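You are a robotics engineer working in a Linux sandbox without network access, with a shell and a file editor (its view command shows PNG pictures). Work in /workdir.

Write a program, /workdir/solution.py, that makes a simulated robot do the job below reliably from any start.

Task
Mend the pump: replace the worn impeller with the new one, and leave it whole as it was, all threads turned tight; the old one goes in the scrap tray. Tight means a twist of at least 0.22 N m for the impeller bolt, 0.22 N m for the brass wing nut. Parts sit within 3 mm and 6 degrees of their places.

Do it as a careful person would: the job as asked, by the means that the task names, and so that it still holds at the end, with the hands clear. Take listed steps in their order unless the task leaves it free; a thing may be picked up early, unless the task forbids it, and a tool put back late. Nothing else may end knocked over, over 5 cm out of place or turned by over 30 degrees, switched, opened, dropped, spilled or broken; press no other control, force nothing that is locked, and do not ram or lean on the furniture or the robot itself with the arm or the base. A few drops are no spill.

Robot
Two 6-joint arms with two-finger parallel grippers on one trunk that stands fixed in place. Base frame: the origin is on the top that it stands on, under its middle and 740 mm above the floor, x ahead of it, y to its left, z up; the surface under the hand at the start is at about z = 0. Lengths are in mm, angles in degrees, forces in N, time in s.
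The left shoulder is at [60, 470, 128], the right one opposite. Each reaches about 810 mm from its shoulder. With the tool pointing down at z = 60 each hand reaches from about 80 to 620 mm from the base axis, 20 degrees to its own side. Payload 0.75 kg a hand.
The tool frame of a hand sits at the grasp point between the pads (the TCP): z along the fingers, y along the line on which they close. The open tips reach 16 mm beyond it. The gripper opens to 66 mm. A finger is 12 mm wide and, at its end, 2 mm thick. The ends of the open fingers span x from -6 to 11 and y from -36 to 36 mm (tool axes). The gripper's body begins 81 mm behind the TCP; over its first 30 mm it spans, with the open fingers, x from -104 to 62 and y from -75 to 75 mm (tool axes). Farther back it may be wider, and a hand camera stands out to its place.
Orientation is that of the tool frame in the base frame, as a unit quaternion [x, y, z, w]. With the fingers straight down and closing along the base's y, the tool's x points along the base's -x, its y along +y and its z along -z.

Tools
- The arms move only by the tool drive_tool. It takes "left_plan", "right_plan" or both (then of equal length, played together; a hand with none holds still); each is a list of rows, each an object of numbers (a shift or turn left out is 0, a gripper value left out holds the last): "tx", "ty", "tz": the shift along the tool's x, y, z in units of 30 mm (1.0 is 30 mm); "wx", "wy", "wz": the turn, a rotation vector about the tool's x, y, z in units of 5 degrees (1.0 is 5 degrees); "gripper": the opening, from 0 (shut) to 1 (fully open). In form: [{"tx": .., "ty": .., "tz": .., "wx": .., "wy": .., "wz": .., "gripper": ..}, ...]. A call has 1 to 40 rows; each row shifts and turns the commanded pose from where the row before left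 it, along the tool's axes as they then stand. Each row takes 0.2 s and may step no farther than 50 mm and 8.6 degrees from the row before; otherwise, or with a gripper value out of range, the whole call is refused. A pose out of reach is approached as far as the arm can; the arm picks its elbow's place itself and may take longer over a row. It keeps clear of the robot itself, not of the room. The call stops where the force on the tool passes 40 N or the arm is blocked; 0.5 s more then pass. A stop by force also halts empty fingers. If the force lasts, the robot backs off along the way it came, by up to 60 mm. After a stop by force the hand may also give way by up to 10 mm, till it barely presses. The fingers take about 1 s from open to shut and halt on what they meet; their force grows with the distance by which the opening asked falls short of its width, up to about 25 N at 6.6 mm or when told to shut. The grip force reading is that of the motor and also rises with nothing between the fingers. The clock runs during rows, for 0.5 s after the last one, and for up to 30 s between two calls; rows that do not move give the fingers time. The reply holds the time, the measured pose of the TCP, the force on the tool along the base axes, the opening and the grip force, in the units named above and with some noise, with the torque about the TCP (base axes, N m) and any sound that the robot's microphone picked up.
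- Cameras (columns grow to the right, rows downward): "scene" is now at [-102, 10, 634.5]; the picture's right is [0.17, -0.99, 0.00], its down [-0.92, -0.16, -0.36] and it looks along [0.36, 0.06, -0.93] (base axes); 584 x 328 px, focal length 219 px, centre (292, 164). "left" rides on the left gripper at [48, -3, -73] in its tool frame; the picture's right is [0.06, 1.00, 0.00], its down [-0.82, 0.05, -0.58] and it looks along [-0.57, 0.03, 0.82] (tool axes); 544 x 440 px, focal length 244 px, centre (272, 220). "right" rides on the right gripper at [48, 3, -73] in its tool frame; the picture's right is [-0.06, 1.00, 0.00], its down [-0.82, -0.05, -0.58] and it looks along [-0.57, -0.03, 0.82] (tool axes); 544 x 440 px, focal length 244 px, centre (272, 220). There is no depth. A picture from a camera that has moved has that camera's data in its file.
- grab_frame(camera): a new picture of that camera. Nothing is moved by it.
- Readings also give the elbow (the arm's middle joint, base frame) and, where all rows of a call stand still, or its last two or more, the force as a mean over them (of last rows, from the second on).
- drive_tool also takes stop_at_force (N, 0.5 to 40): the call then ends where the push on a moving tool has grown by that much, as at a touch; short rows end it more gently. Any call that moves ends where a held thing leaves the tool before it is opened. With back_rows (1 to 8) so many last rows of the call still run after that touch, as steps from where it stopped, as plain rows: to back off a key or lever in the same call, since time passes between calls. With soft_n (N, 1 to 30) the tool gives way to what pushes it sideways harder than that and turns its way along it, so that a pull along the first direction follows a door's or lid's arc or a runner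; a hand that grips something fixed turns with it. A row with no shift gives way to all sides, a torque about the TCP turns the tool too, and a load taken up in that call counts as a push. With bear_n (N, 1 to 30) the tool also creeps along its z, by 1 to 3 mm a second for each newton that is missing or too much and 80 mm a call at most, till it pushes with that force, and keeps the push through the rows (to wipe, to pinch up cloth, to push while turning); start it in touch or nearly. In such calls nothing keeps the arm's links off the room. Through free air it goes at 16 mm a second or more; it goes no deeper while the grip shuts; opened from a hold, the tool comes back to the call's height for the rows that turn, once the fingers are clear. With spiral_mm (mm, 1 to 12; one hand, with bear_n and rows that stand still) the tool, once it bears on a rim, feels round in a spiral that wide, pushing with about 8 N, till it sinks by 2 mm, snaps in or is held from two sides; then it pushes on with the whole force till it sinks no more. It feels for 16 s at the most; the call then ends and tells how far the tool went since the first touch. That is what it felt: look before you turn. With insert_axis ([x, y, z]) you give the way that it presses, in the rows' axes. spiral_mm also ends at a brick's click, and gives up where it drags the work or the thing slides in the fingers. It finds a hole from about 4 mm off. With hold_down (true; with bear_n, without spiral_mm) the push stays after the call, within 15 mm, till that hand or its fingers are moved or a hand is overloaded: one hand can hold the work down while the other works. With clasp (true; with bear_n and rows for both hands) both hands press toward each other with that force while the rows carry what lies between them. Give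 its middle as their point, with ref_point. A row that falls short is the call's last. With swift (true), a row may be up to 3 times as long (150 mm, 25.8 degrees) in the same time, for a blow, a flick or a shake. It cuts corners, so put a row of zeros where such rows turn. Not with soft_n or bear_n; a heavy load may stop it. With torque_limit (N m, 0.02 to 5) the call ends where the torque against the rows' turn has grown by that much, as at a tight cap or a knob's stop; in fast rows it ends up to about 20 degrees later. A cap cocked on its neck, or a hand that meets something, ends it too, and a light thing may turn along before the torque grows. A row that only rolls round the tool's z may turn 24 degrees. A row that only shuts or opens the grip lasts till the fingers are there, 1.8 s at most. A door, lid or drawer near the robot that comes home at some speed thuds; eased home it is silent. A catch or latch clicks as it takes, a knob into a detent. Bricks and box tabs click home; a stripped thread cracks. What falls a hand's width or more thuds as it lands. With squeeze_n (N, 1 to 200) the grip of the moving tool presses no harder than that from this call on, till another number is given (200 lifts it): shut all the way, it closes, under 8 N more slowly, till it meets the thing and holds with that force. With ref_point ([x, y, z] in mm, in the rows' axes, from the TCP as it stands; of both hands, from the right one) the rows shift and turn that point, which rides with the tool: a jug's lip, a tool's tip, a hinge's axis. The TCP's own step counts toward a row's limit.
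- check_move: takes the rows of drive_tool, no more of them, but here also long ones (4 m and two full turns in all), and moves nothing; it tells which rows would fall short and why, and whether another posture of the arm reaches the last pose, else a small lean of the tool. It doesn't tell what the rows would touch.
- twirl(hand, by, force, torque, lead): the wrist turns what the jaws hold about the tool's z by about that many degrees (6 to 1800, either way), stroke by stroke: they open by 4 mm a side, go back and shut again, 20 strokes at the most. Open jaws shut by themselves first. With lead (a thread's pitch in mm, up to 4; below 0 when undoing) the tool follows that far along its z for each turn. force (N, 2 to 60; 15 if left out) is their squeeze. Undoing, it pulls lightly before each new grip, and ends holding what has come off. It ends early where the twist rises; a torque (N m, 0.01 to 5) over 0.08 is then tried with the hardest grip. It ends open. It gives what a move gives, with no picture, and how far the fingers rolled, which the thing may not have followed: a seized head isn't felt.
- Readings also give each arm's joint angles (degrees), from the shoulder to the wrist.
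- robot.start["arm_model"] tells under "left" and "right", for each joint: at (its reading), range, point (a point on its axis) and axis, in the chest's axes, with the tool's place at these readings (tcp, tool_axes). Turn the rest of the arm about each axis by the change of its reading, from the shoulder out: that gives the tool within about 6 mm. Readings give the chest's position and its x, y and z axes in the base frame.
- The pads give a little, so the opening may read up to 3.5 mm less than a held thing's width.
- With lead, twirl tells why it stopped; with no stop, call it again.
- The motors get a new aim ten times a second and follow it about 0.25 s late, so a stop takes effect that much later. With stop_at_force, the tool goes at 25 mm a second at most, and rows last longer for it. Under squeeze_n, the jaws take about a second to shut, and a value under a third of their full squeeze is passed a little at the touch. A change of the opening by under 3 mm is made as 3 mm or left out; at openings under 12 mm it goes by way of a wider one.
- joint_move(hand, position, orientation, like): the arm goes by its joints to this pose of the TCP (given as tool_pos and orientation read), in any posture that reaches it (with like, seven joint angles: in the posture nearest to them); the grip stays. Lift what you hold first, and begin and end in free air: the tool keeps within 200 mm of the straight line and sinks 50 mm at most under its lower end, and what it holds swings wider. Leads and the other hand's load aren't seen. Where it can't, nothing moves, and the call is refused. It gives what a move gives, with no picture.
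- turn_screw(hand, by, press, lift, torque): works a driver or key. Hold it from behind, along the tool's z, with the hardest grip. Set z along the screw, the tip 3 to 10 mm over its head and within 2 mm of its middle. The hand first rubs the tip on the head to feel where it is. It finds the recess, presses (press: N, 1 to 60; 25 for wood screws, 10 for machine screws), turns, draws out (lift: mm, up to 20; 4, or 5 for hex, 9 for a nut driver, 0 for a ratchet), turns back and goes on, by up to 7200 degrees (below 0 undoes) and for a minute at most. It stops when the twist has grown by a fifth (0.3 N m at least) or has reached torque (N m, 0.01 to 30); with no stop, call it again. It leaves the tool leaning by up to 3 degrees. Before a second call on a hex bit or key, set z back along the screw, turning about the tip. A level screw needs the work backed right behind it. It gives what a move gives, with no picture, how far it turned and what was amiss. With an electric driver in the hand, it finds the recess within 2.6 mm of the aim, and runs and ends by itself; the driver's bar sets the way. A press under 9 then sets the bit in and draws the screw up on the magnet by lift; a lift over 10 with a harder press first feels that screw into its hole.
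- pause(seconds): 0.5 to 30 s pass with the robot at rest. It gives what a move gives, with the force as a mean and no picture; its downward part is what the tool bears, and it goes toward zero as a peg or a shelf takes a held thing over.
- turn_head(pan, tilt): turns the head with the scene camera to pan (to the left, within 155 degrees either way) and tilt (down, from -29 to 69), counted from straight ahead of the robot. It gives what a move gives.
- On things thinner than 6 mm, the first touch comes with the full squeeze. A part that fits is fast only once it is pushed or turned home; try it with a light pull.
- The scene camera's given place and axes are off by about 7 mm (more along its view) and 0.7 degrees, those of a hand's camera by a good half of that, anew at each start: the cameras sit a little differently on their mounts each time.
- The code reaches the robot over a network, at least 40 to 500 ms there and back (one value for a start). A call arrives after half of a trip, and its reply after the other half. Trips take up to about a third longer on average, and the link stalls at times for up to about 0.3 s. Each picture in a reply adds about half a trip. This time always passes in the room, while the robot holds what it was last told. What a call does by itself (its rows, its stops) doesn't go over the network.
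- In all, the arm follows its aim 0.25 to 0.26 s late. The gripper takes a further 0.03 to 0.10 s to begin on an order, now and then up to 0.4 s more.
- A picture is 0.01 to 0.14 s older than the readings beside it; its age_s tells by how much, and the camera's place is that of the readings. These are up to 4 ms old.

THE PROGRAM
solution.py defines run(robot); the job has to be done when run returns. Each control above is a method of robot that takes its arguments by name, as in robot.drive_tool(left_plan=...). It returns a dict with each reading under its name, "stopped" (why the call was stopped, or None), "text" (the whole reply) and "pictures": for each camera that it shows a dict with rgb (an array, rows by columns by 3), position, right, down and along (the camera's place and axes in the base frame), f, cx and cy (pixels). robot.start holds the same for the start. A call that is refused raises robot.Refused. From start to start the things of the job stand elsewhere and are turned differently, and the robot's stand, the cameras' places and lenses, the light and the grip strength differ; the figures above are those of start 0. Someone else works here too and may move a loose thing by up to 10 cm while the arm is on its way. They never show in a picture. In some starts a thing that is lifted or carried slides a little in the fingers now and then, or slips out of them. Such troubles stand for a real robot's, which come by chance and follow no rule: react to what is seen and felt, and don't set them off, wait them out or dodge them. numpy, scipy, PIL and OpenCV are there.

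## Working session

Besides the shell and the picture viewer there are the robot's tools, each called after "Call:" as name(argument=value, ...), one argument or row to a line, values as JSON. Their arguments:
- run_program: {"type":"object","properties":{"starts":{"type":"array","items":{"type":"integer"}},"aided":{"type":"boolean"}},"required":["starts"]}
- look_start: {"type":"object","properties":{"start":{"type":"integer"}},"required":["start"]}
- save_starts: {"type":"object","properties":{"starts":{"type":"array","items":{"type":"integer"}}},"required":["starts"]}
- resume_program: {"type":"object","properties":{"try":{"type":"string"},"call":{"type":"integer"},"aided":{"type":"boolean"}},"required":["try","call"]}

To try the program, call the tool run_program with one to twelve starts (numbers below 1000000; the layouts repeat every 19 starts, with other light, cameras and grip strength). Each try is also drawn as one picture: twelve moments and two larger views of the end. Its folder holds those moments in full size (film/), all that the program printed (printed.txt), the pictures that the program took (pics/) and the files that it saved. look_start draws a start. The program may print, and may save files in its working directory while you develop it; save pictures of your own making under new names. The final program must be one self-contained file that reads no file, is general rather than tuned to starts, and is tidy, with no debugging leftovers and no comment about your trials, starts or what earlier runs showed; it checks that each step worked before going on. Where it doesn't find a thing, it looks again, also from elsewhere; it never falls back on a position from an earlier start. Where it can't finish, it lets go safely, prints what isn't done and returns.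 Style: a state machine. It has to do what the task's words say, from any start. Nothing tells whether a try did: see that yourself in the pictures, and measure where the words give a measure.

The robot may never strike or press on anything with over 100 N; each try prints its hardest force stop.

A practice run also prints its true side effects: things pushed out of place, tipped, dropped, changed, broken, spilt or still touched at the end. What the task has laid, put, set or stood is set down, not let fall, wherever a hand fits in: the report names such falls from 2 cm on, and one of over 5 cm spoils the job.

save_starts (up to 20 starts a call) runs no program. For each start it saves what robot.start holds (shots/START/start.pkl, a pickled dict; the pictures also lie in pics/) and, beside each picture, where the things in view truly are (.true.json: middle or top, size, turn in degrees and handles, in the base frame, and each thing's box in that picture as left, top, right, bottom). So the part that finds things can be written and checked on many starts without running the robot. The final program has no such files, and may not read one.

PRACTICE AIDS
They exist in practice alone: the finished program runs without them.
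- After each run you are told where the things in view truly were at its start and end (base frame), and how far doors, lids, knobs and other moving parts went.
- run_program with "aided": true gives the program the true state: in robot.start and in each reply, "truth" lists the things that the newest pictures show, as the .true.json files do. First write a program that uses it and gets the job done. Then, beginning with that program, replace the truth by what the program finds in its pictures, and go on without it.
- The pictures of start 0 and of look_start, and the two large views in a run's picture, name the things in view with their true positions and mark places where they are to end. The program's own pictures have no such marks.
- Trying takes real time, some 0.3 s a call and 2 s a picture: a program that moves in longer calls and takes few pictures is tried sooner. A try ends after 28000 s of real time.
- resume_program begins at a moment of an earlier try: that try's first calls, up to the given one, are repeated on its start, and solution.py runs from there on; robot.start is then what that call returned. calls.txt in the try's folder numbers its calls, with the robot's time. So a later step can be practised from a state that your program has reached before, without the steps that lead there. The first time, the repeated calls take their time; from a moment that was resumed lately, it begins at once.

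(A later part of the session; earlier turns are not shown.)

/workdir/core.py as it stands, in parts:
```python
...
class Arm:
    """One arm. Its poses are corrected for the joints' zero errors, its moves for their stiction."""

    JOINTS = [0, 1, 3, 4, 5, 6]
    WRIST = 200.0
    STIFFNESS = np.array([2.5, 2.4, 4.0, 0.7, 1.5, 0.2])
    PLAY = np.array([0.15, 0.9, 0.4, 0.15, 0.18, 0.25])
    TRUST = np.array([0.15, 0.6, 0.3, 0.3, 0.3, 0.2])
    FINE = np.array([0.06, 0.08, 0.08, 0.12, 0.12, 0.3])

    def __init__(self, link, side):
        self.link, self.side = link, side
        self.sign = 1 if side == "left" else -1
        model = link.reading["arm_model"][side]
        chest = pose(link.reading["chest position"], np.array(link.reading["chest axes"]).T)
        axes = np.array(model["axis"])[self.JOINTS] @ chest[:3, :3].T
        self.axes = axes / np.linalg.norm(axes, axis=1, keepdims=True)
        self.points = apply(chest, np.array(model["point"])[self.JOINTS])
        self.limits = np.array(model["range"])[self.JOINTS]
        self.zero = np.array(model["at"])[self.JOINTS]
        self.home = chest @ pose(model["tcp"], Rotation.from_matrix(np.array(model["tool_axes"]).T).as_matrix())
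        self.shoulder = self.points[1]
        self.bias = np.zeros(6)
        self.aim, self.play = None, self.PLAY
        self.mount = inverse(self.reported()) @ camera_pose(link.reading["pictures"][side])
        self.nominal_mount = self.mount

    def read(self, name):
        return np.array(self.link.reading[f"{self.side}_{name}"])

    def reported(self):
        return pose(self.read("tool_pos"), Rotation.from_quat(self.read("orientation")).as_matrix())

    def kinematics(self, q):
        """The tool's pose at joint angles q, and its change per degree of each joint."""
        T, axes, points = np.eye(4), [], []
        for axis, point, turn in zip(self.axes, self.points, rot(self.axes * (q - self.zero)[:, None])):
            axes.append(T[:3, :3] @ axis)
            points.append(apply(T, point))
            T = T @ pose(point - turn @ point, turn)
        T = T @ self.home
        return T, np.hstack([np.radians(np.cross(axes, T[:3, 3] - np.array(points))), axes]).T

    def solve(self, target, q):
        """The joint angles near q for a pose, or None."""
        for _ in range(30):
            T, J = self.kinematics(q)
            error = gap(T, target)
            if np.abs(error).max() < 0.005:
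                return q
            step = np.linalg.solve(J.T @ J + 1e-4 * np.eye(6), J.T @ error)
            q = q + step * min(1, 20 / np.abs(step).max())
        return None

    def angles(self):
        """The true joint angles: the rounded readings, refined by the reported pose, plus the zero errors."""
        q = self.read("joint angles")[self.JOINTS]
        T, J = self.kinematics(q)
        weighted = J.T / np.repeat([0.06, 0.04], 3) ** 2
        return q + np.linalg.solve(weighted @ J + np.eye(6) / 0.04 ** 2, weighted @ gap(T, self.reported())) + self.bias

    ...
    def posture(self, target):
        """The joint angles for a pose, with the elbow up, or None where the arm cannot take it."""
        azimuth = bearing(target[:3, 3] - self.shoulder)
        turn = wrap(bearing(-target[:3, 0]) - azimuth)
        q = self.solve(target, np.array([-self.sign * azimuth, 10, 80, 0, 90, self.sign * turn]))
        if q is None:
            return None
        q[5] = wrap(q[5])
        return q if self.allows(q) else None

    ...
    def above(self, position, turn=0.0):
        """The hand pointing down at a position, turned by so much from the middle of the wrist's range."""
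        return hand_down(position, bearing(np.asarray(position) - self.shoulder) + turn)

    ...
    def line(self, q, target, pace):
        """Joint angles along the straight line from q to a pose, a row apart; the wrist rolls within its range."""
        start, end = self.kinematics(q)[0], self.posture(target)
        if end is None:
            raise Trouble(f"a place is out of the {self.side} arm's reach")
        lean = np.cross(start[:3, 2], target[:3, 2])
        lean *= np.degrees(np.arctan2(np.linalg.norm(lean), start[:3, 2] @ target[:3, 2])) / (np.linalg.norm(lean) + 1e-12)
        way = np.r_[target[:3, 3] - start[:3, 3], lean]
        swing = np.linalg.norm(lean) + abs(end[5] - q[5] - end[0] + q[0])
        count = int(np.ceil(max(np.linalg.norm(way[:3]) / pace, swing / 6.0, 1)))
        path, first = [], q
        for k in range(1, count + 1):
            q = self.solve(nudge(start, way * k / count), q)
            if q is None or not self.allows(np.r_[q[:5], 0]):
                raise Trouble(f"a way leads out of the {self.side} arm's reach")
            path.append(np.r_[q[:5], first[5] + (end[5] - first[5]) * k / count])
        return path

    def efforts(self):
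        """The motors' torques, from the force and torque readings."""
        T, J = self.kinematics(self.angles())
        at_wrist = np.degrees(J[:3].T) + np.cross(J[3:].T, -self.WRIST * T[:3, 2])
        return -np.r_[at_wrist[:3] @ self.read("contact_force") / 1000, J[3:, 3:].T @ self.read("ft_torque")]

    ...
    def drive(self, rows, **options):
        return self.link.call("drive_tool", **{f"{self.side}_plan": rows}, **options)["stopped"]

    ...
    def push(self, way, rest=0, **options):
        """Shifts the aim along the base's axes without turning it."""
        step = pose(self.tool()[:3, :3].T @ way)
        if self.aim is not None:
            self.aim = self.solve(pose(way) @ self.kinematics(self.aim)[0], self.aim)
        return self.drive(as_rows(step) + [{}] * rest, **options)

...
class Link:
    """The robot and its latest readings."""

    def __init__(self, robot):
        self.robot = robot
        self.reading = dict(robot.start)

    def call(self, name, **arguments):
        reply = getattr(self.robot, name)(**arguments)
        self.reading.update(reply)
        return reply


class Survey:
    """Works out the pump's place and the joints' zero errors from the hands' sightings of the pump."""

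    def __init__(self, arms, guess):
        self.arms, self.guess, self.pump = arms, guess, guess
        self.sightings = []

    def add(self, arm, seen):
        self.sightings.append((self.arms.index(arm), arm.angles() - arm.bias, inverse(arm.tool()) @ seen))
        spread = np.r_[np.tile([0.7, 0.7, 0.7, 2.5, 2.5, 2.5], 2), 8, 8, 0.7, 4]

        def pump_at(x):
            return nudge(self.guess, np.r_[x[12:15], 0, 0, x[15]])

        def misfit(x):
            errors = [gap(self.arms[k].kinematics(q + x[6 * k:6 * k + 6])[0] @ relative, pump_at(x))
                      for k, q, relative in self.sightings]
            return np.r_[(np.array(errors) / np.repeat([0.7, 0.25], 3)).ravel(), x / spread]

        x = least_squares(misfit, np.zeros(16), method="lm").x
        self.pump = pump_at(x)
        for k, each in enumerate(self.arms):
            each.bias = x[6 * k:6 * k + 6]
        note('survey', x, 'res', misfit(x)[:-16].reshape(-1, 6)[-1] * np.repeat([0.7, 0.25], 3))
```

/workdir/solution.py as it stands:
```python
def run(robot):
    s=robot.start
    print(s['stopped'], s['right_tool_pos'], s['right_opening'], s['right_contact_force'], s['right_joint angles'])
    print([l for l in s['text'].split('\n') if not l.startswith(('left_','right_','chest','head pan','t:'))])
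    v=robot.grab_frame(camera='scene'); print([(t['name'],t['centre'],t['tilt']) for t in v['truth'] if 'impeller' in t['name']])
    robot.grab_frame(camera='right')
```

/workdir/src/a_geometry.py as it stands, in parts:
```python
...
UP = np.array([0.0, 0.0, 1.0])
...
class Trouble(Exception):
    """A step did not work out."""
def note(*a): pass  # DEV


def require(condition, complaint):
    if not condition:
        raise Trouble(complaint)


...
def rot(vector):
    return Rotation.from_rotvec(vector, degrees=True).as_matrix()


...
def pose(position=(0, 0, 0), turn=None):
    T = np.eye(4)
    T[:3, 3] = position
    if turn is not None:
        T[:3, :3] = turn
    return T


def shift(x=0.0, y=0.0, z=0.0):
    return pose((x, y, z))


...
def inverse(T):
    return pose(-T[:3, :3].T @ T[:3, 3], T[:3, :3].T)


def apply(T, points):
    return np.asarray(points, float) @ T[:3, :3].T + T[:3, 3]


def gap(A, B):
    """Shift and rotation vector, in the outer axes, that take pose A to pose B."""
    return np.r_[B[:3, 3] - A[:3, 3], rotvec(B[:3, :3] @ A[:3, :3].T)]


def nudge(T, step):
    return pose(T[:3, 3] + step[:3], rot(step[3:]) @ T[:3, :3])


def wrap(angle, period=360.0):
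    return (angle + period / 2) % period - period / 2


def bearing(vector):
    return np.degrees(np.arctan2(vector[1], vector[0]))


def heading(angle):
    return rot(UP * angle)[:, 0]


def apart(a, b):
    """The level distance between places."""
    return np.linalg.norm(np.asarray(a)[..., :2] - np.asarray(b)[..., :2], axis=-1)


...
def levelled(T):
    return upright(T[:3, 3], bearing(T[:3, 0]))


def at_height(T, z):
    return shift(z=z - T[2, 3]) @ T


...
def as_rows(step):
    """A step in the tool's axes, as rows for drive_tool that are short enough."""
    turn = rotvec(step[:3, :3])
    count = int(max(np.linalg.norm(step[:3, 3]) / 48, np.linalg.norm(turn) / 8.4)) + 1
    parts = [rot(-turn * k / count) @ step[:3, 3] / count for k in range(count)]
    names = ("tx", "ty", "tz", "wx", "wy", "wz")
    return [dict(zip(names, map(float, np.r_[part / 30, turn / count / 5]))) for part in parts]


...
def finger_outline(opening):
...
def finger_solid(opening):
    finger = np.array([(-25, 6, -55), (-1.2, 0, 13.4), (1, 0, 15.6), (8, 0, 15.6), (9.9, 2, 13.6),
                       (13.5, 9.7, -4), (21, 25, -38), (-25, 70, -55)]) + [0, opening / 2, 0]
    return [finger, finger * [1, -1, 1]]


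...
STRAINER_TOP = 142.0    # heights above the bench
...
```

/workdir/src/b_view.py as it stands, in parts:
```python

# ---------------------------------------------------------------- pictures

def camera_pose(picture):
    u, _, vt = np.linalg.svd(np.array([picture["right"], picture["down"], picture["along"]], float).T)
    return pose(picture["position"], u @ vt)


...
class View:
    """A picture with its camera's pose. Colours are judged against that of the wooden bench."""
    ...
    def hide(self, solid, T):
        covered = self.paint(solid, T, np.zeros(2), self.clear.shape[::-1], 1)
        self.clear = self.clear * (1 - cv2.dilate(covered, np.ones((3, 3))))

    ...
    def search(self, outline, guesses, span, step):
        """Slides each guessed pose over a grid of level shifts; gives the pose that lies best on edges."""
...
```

View /workdir/v/a.png

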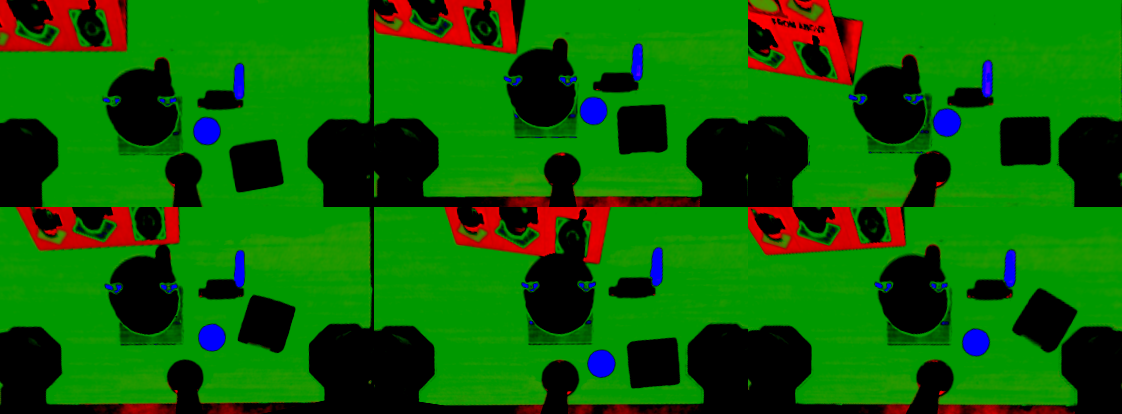

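```bash
cd /workdir; cat > src/c_arm.py <<'E'


# ---------------------------------------------------------------- the robot


class Link:
    """The robot and its latest readings."""

    def __init__(self, robot):
        self.robot = robot
        self.reading = dict(robot.start)

    def call(self, name, **arguments):
        try:
            reply = getattr(self.robot, name)(**arguments)
        except self.robot.Refused as refusal:
            raise Trouble(f"{name} was refused: {refusal}")
        self.reading.update(reply)
        return reply

    def picture(self, camera):
        return self.call("grab_frame", camera=camera)["pictures"][camera]


class Arm:
    """One arm. Its poses are corrected for the joints' zero errors, its moves for their stiction."""

    JOINTS = [0, 1, 3, 4, 5, 6]
    WRIST = 200.0                                               # behind the TCP
    STIFFNESS = np.array([2.5, 2.4, 4.0, 0.7, 1.5, 0.2])        # N m per degree
    PLAY = np.array([0.15, 0.9, 0.4, 0.15, 0.18, 0.25])         # how far a moving joint trails its aim
    TRUST = np.array([0.15, 0.6, 0.3, 0.3, 0.3, 0.2])           # weight of the felt against the reckoned lead
    FINE = np.array([0.06, 0.08, 0.08, 0.12, 0.12, 0.3])        # the least turn that is worth asking for
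    BODY = np.array([(0, y, -96, 26) for y in (-62, -30, 0, 30, 62)]    # the gripper as balls: centre and radius
                    + [(0, s * 42, -52, 20) for s in (1, -1)] + [(3, s * 32, -18, 13) for s in (1, -1)]
                    + [(55, 0, -84, 24), (-78, 0, -135, 32), (0, 0, -150, 45), (0, 0, -200, 50)], float)

    def __init__(self, link, side):
        self.link, self.side = link, side
        self.sign = 1 if side == "left" else -1
        model = link.reading["arm_model"][side]
        chest = pose(link.reading["chest position"], np.array(link.reading["chest axes"]).T)
        axes = np.array(model["axis"])[self.JOINTS] @ chest[:3, :3].T
        self.axes = axes / np.linalg.norm(axes, axis=1, keepdims=True)
        self.points = apply(chest, np.array(model["point"])[self.JOINTS])
        self.limits = np.array(model["range"])[self.JOINTS]
        self.zero = np.array(model["at"])[self.JOINTS]
        self.home = chest @ pose(model["tcp"], Rotation.from_matrix(np.array(model["tool_axes"]).T).as_matrix())
        self.shoulder = self.points[1]
        self.bias = np.zeros(6)
        self.aim, self.play = None, self.PLAY
        self.mount = inverse(self.reported()) @ camera_pose(link.reading["pictures"][side])
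        self.wood = None

    # ---- where it is

    def read(self, name):
        return np.array(self.link.reading[f"{self.side}_{name}"])

    def opening(self):
        return float(self.read("opening"))

    def twist(self):
        """The torque with which the hand turns things anticlockwise, as seen from above."""
        return -float(self.read("ft_torque")[2])

    def reported(self):
        return pose(self.read("tool_pos"), Rotation.from_quat(self.read("orientation")).as_matrix())

    def kinematics(self, q):
        """The tool's pose at joint angles q, and its change per degree of each joint."""
        T, axes, points = np.eye(4), [], []
        for axis, point, turn in zip(self.axes, self.points, rot(self.axes * (q - self.zero)[:, None])):
            axes.append(T[:3, :3] @ axis)
            points.append(apply(T, point))
            T = T @ pose(point - turn @ point, turn)
        T = T @ self.home
        return T, np.hstack([np.radians(np.cross(axes, T[:3, 3] - np.array(points))), axes]).T

    def angles(self):
        """The true joint angles: the rounded readings, refined by the reported pose, plus the zero errors."""
        q = self.read("joint angles")[self.JOINTS]
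        T, J = self.kinematics(q)
        weighted = J.T / np.repeat([0.06, 0.04], 3) ** 2
        return q + np.linalg.solve(weighted @ J + np.eye(6) / 0.04 ** 2, weighted @ gap(T, self.reported())) + self.bias

    def tool(self):
        return self.kinematics(self.angles())[0]

    def azimuth(self, position):
        return bearing(position - self.shoulder)

    def lead(self):
        """How far each joint's aim is ahead of the joint, from the motors' torques and from what was asked."""
        T, J = self.kinematics(self.angles())
        at_wrist = np.degrees(J[:3].T) + np.cross(J[3:].T, -self.WRIST * T[:3, 2])
        torques = np.r_[at_wrist[:3] @ self.read("contact_force") / 1000, J[3:, 3:].T @ self.read("ft_torque")]
        felt = -torques / self.STIFFNESS
        if self.aim is None:
            return felt
        reckoned = self.aim - self.angles()
        return reckoned + self.TRUST * (felt - reckoned)

    # ---- what it sees

    def view(self):
        view = View(self.link.picture(self.side), self.tool() @ self.mount, self.wood)
        view.hide(finger_solid(self.opening()), self.tool())
        return view

    def find_mount(self):
        """Finds where the hand's camera truly sits, from the open fingers over the bare bench."""
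        picture = self.link.picture(self.side)
        wood = View(picture, self.tool() @ self.mount, np.zeros(3))
        between = np.s_[int(wood.centre[1]) - 100:int(wood.centre[1]) + 60, int(wood.centre[0]) - 45:int(wood.centre[0]) + 45]
        self.wood = np.array([np.median(channel[between]) for channel in (wood.light, wood.red, wood.yellow)])
        view, outline = View(picture, self.mount, self.wood), finger_outline(self.opening())
        T = view.search(outline, [shift(z=z) for z in range(-14, 15, 2)], 12, 0.6)
        T, share = fit([(view, outline)], T, [6, 6, 6, 0.3, 0.3, 0.3])
        note('mount', self.side, gap(np.eye(4), T), share, self.wood)  # DEV
        if share > 0.6:
            self.mount = inverse(T) @ self.mount
        return share > 0.6

    # ---- where it can go

    def solve(self, target, q):
        """The joint angles near q for a pose, or None."""
        for _ in range(30):
            T, J = self.kinematics(q)
            error = gap(T, target)
            if np.abs(error).max() < 0.005:
                return q
            step = np.linalg.solve(J.T @ J + 1e-4 * np.eye(6), J.T @ error)
            q = q + step * min(1, 20 / np.abs(step).max())
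        return None

    def allows(self, q):
        return np.all((q - self.bias > self.limits[:, 0] + 1) & (q - self.bias < self.limits[:, 1] - 1))

    def posture(self, target):
        """The joint angles for a pose, with the elbow up, or None where the arm cannot take it."""
        azimuth = self.azimuth(target[:3, 3])
        turn = wrap(bearing(-target[:3, 0]) - azimuth)
        q = self.solve(target, np.array([-self.sign * azimuth, 10, 80, 0, 90, self.sign * turn]))
        if q is None:
            return None
        q[5] = wrap(q[5])
        return q if self.allows(q) else None

    def clearance(self, T, obstacles):
        """How far the gripper at T, and the forearm, keep from upright cylinders (x, y, radius, top)."""
        balls = np.c_[apply(T, self.BODY[:, :3]), self.BODY[:, 3]]
        forearm = [balls[-1] + np.r_[heading(self.azimuth(balls[-1, :3])) * -d, 0] for d in (50, 100, 150)]
        balls = np.vstack([balls, forearm])[:, None]
        return np.min(np.maximum(apart(balls, obstacles) - obstacles[:, 2], balls[..., 2] - obstacles[:, 3]) - balls[..., 3])

    def line(self, q, target, pace):
        """Joint angles along the straight line from q to a pose, a row apart; the wrist rolls within its range."""
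        start, end = self.kinematics(q)[0], self.posture(target)
        require(end is not None, f"a place is out of the {self.side} arm's reach")
        lean = np.cross(start[:3, 2], target[:3, 2])
        size = np.linalg.norm(lean)
        lean *= np.degrees(np.arctan2(size, start[:3, 2] @ target[:3, 2])) / (size + 1e-12)
        way = np.r_[target[:3, 3] - start[:3, 3], lean]
        swing = np.linalg.norm(lean) + abs(end[5] - q[5] - end[0] + q[0])
        count = int(np.ceil(max(np.linalg.norm(way[:3]) / pace, swing / 6.0, 1)))
        path, first = [], q
        for k in range(1, count + 1):
            q = self.solve(nudge(start, way * k / count), q)
            require(q is not None and self.allows(np.r_[q[:5], 0]), f"a way leads out of the {self.side} arm's reach")
            path.append(np.r_[q[:5], first[5] + (end[5] - first[5]) * k / count])
        return path

    # ---- how it moves

    def drive(self, rows, **options):
        """Plays rows. Gives whether a torque limit ended them; any other stop is a trouble."""
        stopped = self.link.call("drive_tool", **{f"{self.side}_plan": rows}, **options)["stopped"]
        if stopped:
            note('   STOP', stopped)  # DEV
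            self.aim = None
            require("torque_limit" in options and "torque" in stopped, stopped)
        return bool(stopped)

    def move(self, *targets, pace=35.0, rest=0):
        """Goes through poses on straight lines, leading each joint by its stiction in the way that it is to turn."""
        path = [self.angles()]
        for target in targets:
            path += self.line(path[-1], target, pace)
        anchor, turned, lead, way = path[0].copy(), path[0].copy(), self.lead(), np.zeros(6)
        before, rows = self.kinematics(anchor + lead - self.bias)[0], []
        for q in path[1:]:
            moving = np.abs(q - anchor) > self.FINE
            turning = moving & (np.sign(q - anchor) != way)
            way[moving], turned[turning], anchor[moving] = np.sign(q - anchor)[moving], anchor[turning], q[moving]
            lead = way * np.maximum(self.play, way * lead)
            after = self.kinematics(q + lead - self.bias)[0]
            rows += as_rows(inverse(before) @ after)
            before = after
        rows += [{}] * rest
        self.aim = None
        for k in range(0, len(rows), 40):
            self.drive(rows[k:k + 40])
        dragged = way * (self.angles() - turned) > 0.6
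        self.aim = self.angles() + way * self.play
        self.play = np.where(dragged, np.clip(way * self.lead(), 0.6 * self.PLAY, 1.7 * self.PLAY), self.play)
        self.aim = np.where(dragged, self.angles() + way * self.play, path[-1] + lead)

    def settle(self, target, within=1.0, tries=4):
        """Corrects the pose until the readings agree with the target."""
        for _ in range(tries):
            if np.abs(gap(self.tool(), target)).max() < within:
                break
            self.move(target)

    def travel(self, target, height):
        """Rises to a height, crosses round the trunk and comes down to a pose."""
        here = self.tool()
        way = [at_height(T, max(T[2, 3], height)) for T in (here, target)]
        line = np.linspace(way[0][:3, 3], way[1][:3, 3], 21)
        nearest = np.argmin(apart(line, POLE))
        if 0 < nearest < 20 and apart(line[nearest], POLE) < 175:
            corner = np.r_[185 * heading(bearing(line[nearest] + [20, 0, 0]))[:2], line[nearest, 2]]
            way.insert(1, pose(corner, way[nearest > 10][:3, :3]))
        self.move(*way, target, rest=2)

    def push(self, way):
        """Shifts the aim along the base's axes without turning it."""
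        if self.aim is not None:
            self.aim = self.solve(pose(way) @ self.kinematics(self.aim)[0], self.aim)
        self.drive(as_rows(pose(self.tool()[:3, :3].T @ way)))

    def glide(self, point, goal, beyond=0.0, force=4.0, near=6.0):
        """Steers a point of the hand up or down the plumb line through goal, in steps that are shortest when near.

        Ends past goal by `beyond`, or where the hand bears with `force`. Gives how far short of goal it ended."""
        frame = rot(UP * self.azimuth(goal))
        errors, free = [(apply(self.tool(), point) - goal) @ frame], []
        way = -np.sign(errors[0][2])
        load = 0  # DEV
        while way * errors[-1][2] < beyond - 0.7 and len(errors) < 90:
            size = np.clip((-way * errors[-1][2] - near) / 3, 1, 3)
            limit = size * np.array([0.5, 1])
            self.push(frame @ np.r_[np.clip(-0.6 * errors[-1][:2], -limit, limit), way * size])
            errors.append((apply(self.tool(), point) - goal) @ frame)
            load = -way * self.read("contact_force")[2]
            gained = [way * (errors[-1][2] - before[2]) for before in errors[::-1]]
            if gained[1] > 0.5:
                free.append(load)
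            stalled = len(gained) > 2 and gained[2] < 0.5 * size
            if stalled and load > force + (np.median(free) if free else 14) or len(gained) > 12 and gained[12] < 1:
                break
        note('    glide', len(errors), np.median(free) if free else None, float(load), np.round(np.array(errors[-5:]).T, 1).tolist())  # DEV
        return -way * errors[-1][2]

    def grip(self, opening):
        self.drive([{"gripper": opening / 66}, {}])
        return self.opening()

    def roll(self, angle, pace=20.0, **options):
        """Rolls the hand about its own axis, anticlockwise as seen from above. Gives whether a torque limit ended it."""
        count = int(np.ceil(abs(angle) / pace))
        stopped = self.drive([{"wz": -angle / count / 5}] * count, **options)
        if self.aim is not None:
            self.aim[5] = self.angles()[5] + np.sign(angle) * self.sign * self.play[5]
        return stopped


class Survey:
    """Works out the pump's place and the joints' zero errors from the hands' sightings of the pump."""

    def __init__(self, arms):
        self.arms, self.sightings = arms, []

    def add(self, arm, seen):
        """Takes in a sighting, corrects the arms and gives the pump's pose."""
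        self.sightings.append((self.arms.index(arm), arm.angles() - arm.bias, inverse(arm.tool()) @ seen))
        spread = np.r_[np.tile([0.7, 0.7, 0.7, 2.5, 2.5, 2.5], 2), 50, 50, 0.7, 20]
        guess = at_height(levelled(seen), STRAINER_TOP)

        def pump_at(x):
            return nudge(guess, np.r_[x[12:15], 0, 0, x[15]])

        def misfit(x):
            errors = [gap(self.arms[k].kinematics(q + x[6 * k:6 * k + 6])[0] @ relative, pump_at(x))
                      for k, q, relative in self.sightings]
            return np.r_[(np.array(errors) / np.repeat([0.7, 0.25], 3)).ravel(), x / spread]

        x = least_squares(misfit, np.zeros(16), method="lm").x
        for k, each in enumerate(self.arms):
            each.bias, each.aim = x[6 * k:6 * k + 6], None
        note('survey', x[:12], pump_at(x)[:3, 3], 'res', np.abs(misfit(x)[:-16]).max())  # DEV
        return pump_at(x)
E
cat >> src/a_geometry.py <<'E'
POLE = np.array([0.0, 0.0, 35.0, 700.0])    # the trunk: x, y, radius, top
E
grep -n "Refused" -r runs/00*/solution.py | head -3; cat runs/032_start14/solution.py; cat runs/032_start14/log.txt | head -30; cat runs/035_start14/solution.py
```

```text
import sys; sys.path.insert(0,'/workdir')
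from dev import *
def run(robot):
    link,(L,R),sv,d=load('/workdir/runs/031_start14/state.pkl',robot); a=R; rel=d['rel']; c=d['c']
    def at(p,yaw): return pose(p)@spin(yaw)@inverse(rel)
    def rec(look=True):
        K=a.tool()@rel; note('tip',K[:3,3]-c,'yaw',bearing(K[:3,0]),'tilt',K[:2,2]*57.3,'M',a.read('ft_torque'),'eff',a.efforts(),'op',a.opening(),a.read('grip_force'),things(robot,'left','yellow hex key','impeller bolt') if look else '')
    rec(False)
    for yaw in list(range(93,134,5))+list(range(128,80,-5)):
        a.move(at(c+[0,0,-6.5],yaw),rest=2); rec()
tip [-0.23  0.69 -3.39] yaw 88.34 tilt [0.27 0.41] M [-0.35  0.09  0.01] eff [-0.42  1.37  3.47  0.01 -0.36 -0.02] op 13.9 33.1 
tip [-0.74  0.25 -3.44] yaw 92.97 tilt [-0.27 -0.28] M [ 0.47 -0.13 -0.1 ] eff [-0.79 -3.26  0.21 -0.01  0.5  -0.03] op 13.9 32.7 [('r bolt', [190.0, 50.0, 120.0], -90.0, 0, [109.0, 131.0]), ('ex key', [189.0, 51.0, 185.0], 93.0, 1, [127.0, 244.0])]
tip [-1.04  0.04 -3.39] yaw 97.35 tilt [ 0.73 -0.38] M [-0.43  0.17 -0.22] eff [-0.29  5.    2.73 -0.01 -0.41 -0.29] op 13.9 33.3 [('r bolt', [190.0, 50.0, 120.0], -90.0, 0, [109.0, 131.0]), ('ex key', [190.0, 51.0, 185.0], 97.0, 1, [127.0, 244.0])]
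tip [-1.02  0.41 -3.52] yaw 102.84 tilt [-0.09 -0.38] M [ 0.17  0.   -0.27] eff [-1.1   5.32  0.7  -0.04  0.22 -0.23] op 13.9 33.1 [('r bolt', [190.0, 50.0, 120.0], -84.0, 0, [109.0, 131.0]), ('ex key', [189.0, 51.0, 185.0], 102.0, 1, [127.0, 244.0])]
tip [-0.51  1.23 -3.58] yaw 108.29 tilt [ 0.13 -0.24] M [-0.02  0.1  -0.24] eff [-0.55  5.58  1.65 -0.07  0.02 -0.26] op 13.9 33.4 [('r bolt', [190.0, 50.0, 120.0], -79.0, 0, [109.0, 131.0]), ('ex key', [190.0, 51.0, 185.0], 108.0, 2, [126.0, 244.0])]
tip [-0.13  1.68 -3.61] yaw 113.33 tilt [-0.25 -0.65] M [ 0.05  0.01 -0.2 ] eff [-0.79  6.62  1.89 -0.01  0.1  -0.17] op 13.9 32.9 [('r bolt', [190.0, 50.0, 120.0], -73.0, 0, [109.0, 131.0]), ('ex key', [189.0, 51.0, 185.0], 113.0, 1, [126.0, 244.0])]
tip [-0.21  1.69 -3.58] yaw 118.16 tilt [ 0.07 -0.49] M [ 0.12 -0.06 -0.18] eff [-0.98  6.79  1.78  0.03  0.19 -0.11] op 13.9 32.8 [('r bolt', [190.0, 50.0, 120.0], -68.0, 0, [109.0, 131.0]), ('ex key', [190.0, 51.0, 185.0], 118.0, 2, [126.0, 245.0])]
tip [-0.13  1.84 -3.59] yaw 123.0 tilt [-0.08 -0.27] M [-0.07  0.05 -0.14] eff [-0.53  7.41  2.89 -0.   -0.03 -0.16] op 13.9 33.4 [('r bolt', [190.0, 50.0, 120.0], -63.0, 0, [109.0, 131.0]), ('ex key', [189.0, 52.0, 185.0], 123.0, 2, [126.0, 245.0])]
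tip [-0.02  2.17 -3.63] yaw 128.43 tilt [-0.02 -0.77] M [ 0.31 -0.09 -0.19] eff [-0.81  6.97  2.13 -0.01  0.37 -0.05] op 13.9 33.1 [('r bolt', [190.0, 50.0, 120.0], -58.0, 0, [109.0, 131.0]), ('ex key', [189.0, 51.0, 185.0], 128.0, 1, [126.0, 244.0])]
tip [-0.12  0.94 -3.67] yaw 132.81 tilt [-0.   -0.19] M [ 0.32 -0.11 -0.21] eff [-1.24  7.43  2.29  0.01  0.39 -0.05] op 13.9 33.4 [('r bolt', [190.0, 50.0, 120.0], -53.0, 0, [109.0, 131.0]), ('ex key', [189.0, 51.0, 185.0], 133.0, 1, [126.0, 244.0])]
tip [ 0.01 -1.07 -3.57] yaw 128.24 tilt [-1.07 -0.22] M [-0.05  0.17  0.13] eff [-0.31 -2.55  1.77 -0.15 -0.14  0.04] op 13.9 33.2 [('r bolt', [190.0, 50.0, 120.0], -55.0, 0, [109.0, 131.0]), ('ex key', [188.0, 50.0, 185.0], 128.0, 2, [126.0, 245.0])]
tip [-0.36 -1.18 -4.09] yaw 122.68 tilt [-0.01  0.15] M [-0.32  0.13  0.12] eff [ 0.3  -1.2   1.95 -0.02 -0.37 -0.02] op 13.9 32.6 [('r bolt', [190.0, 50.0, 120.0], -56.0, 0, [109.0, 131.0]), ('ex key', [189.0, 50.0, 185.0], 123.0, 1, [127.0, 244.0])]
tip [-0.68 -0.37 -4.12] yaw 118.28 tilt [-0.1  -0.13] M [-0.3   0.03  0.13] eff [ 0.46 -1.26  2.2   0.07 -0.32  0.05] op 13.9 33.2 [('r bolt', [190.0, 50.0, 120.0], -57.0, 0, [109.0, 131.0]), ('ex key', [189.0, 51.0, 185.0], 118.0, 1, [127.0, 244.0])]
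tip [-0.63  0.78 -3.91] yaw 112.63 tilt [ 0.29 -0.53] M [-0.15  0.24  0.08] eff [-0.21 -1.24  1.59 -0.18 -0.23 -0.06] op 13.9 33.1 [('r bolt', [190.0, 50.0, 120.0], -61.0, 0, [109.0, 131.0]), ('ex key', [190.0, 51.0, 185.0], 113.0, 1, [127.0, 244.0])]
tip [-0.22  1.03 -3.76] yaw 108.27 tilt [-0.02 -0.35] M [-0.43  0.33  0.13] eff [-0.03  0.6   3.05 -0.17 -0.53 -0.08] op 13.9 32.9 [('r bolt', [190.0, 50.0, 120.0], -66.0, 0, [109.0, 131.0]), ('ex key', [190.0, 51.0, 185.0], 108.0, 1, [126.0, 244.0])]
tip [-0.11  0.97 -3.84] yaw 102.75 tilt [-0.15 -0.14] M [-0.27  0.3   0.14] eff [ 0.17 -0.76  2.51 -0.21 -0.37 -0.03] op 13.9 33.3 [('r bolt', [190.0, 50.0, 120.0], -71.0, 0, [109.0, 131.0]), ('ex key', [190.0, 51.0, 185.0], 103.0, 2, [126.0, 244.0])]
tip [ 0.49  0.62 -3.99] yaw 98.01 tilt [-0.48 -0.52] M [-0.05  0.27  0.11] eff [-0.62 -1.12  2.51 -0.25 -0.15 -0.03] op 13.9 33.1 [('r bolt', [190.0, 50.0, 120.0], -75.0, 0, [109.0, 131.0]), ('ex key', [190.0, 51.0, 185.0], 98.0, 1, [127.0, 244.0])]
tip [ 0.39 -0.21 -3.92] yaw 93.55 tilt [-0.16 -0.34] M [0.16 0.08 0.18] eff [-0.   -0.3   2.03 -0.13  0.1   0.12] op 13.9 33.2 [('r bolt', [190.0, 50.0, 120.0], -79.0, 0, [109.0, 131.0]), ('ex key', [190.0, 51.0, 185.0], 94.0, 1, [127.0, 244.0])]
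tip [ 0.26 -1.01 -3.99] yaw 87.99 tilt [-0.33  0.18] M [-0.06  0.25  0.26] eff [-0.18  1.43  2.35 -0.24 -0.15  0.12] op 13.9 33.5 [('r bolt', [190.0, 50.0, 120.0], -85.0, 0, [109.0, 131.0]), ('ex key', [190.0, 51.0, 185.0], 89.0, 1, [127.0, 244.0])]
tip [ 0.15 -1.13 -3.89] yaw 83.11 tilt [-0.28 -0.49] M [-0.34  0.23  0.26] eff [ 0.11 -0.01  2.73 -0.15 -0.4   0.15] op 13.9 33.0 [('r bolt', [190.0, 50.0, 120.0], -89.0, 0, [109.0, 131.0]), ('ex key', [190.0, 50.0, 185.0], 84.0, 0, [127.0, 243.0])]
import sys; sys.path.insert(0,'/workdir')
from dev import *
def run(robot):
    link,(L,R),sv,d=load('/workdir/runs/034_start14/state.pkl',robot); a=R; rel=d['rel']; c=d['c']; shots=[]
    def shot(a): shots.append(snap(a.view(),a))
    hole=d['hole']
    push(a,[0,0,-18],4); glide(a,rel,hole-[0,0,37],6,3,4); a.grip(45); a.move(a.tool()@shift(z=-60)); a.move(lean([280,-280,260],30,10))
    a=L; G=a.above(c+[0,0,5.5],-90)
    a.move(shift(z=60)@G,grip=34,rest=2); shot(a); a.move(shift(z=15)@G); glide(a,np.eye(4),G[:3,3]+[0,0,.5],0,log=False); state(a)
    for k in range(16):
        a.grip(0); o=a.opening(); a.roll(180,rest=1); m=a.read('ft_torque')
        note(k,o,a.opening(),m,a.tool()[:3,3]-G[:3,3],things(robot,'left','impeller bolt','worn impeller'),[l for l in link.reading['text'].split('\n') if 'sound' in l])
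        a.grip(34); a.roll(-180); push(a,[0,0,.5])
    dump('state.pkl',link,[L,R],sv,shots=shots,rel=rel,c=c,hole=hole,G=G)
```

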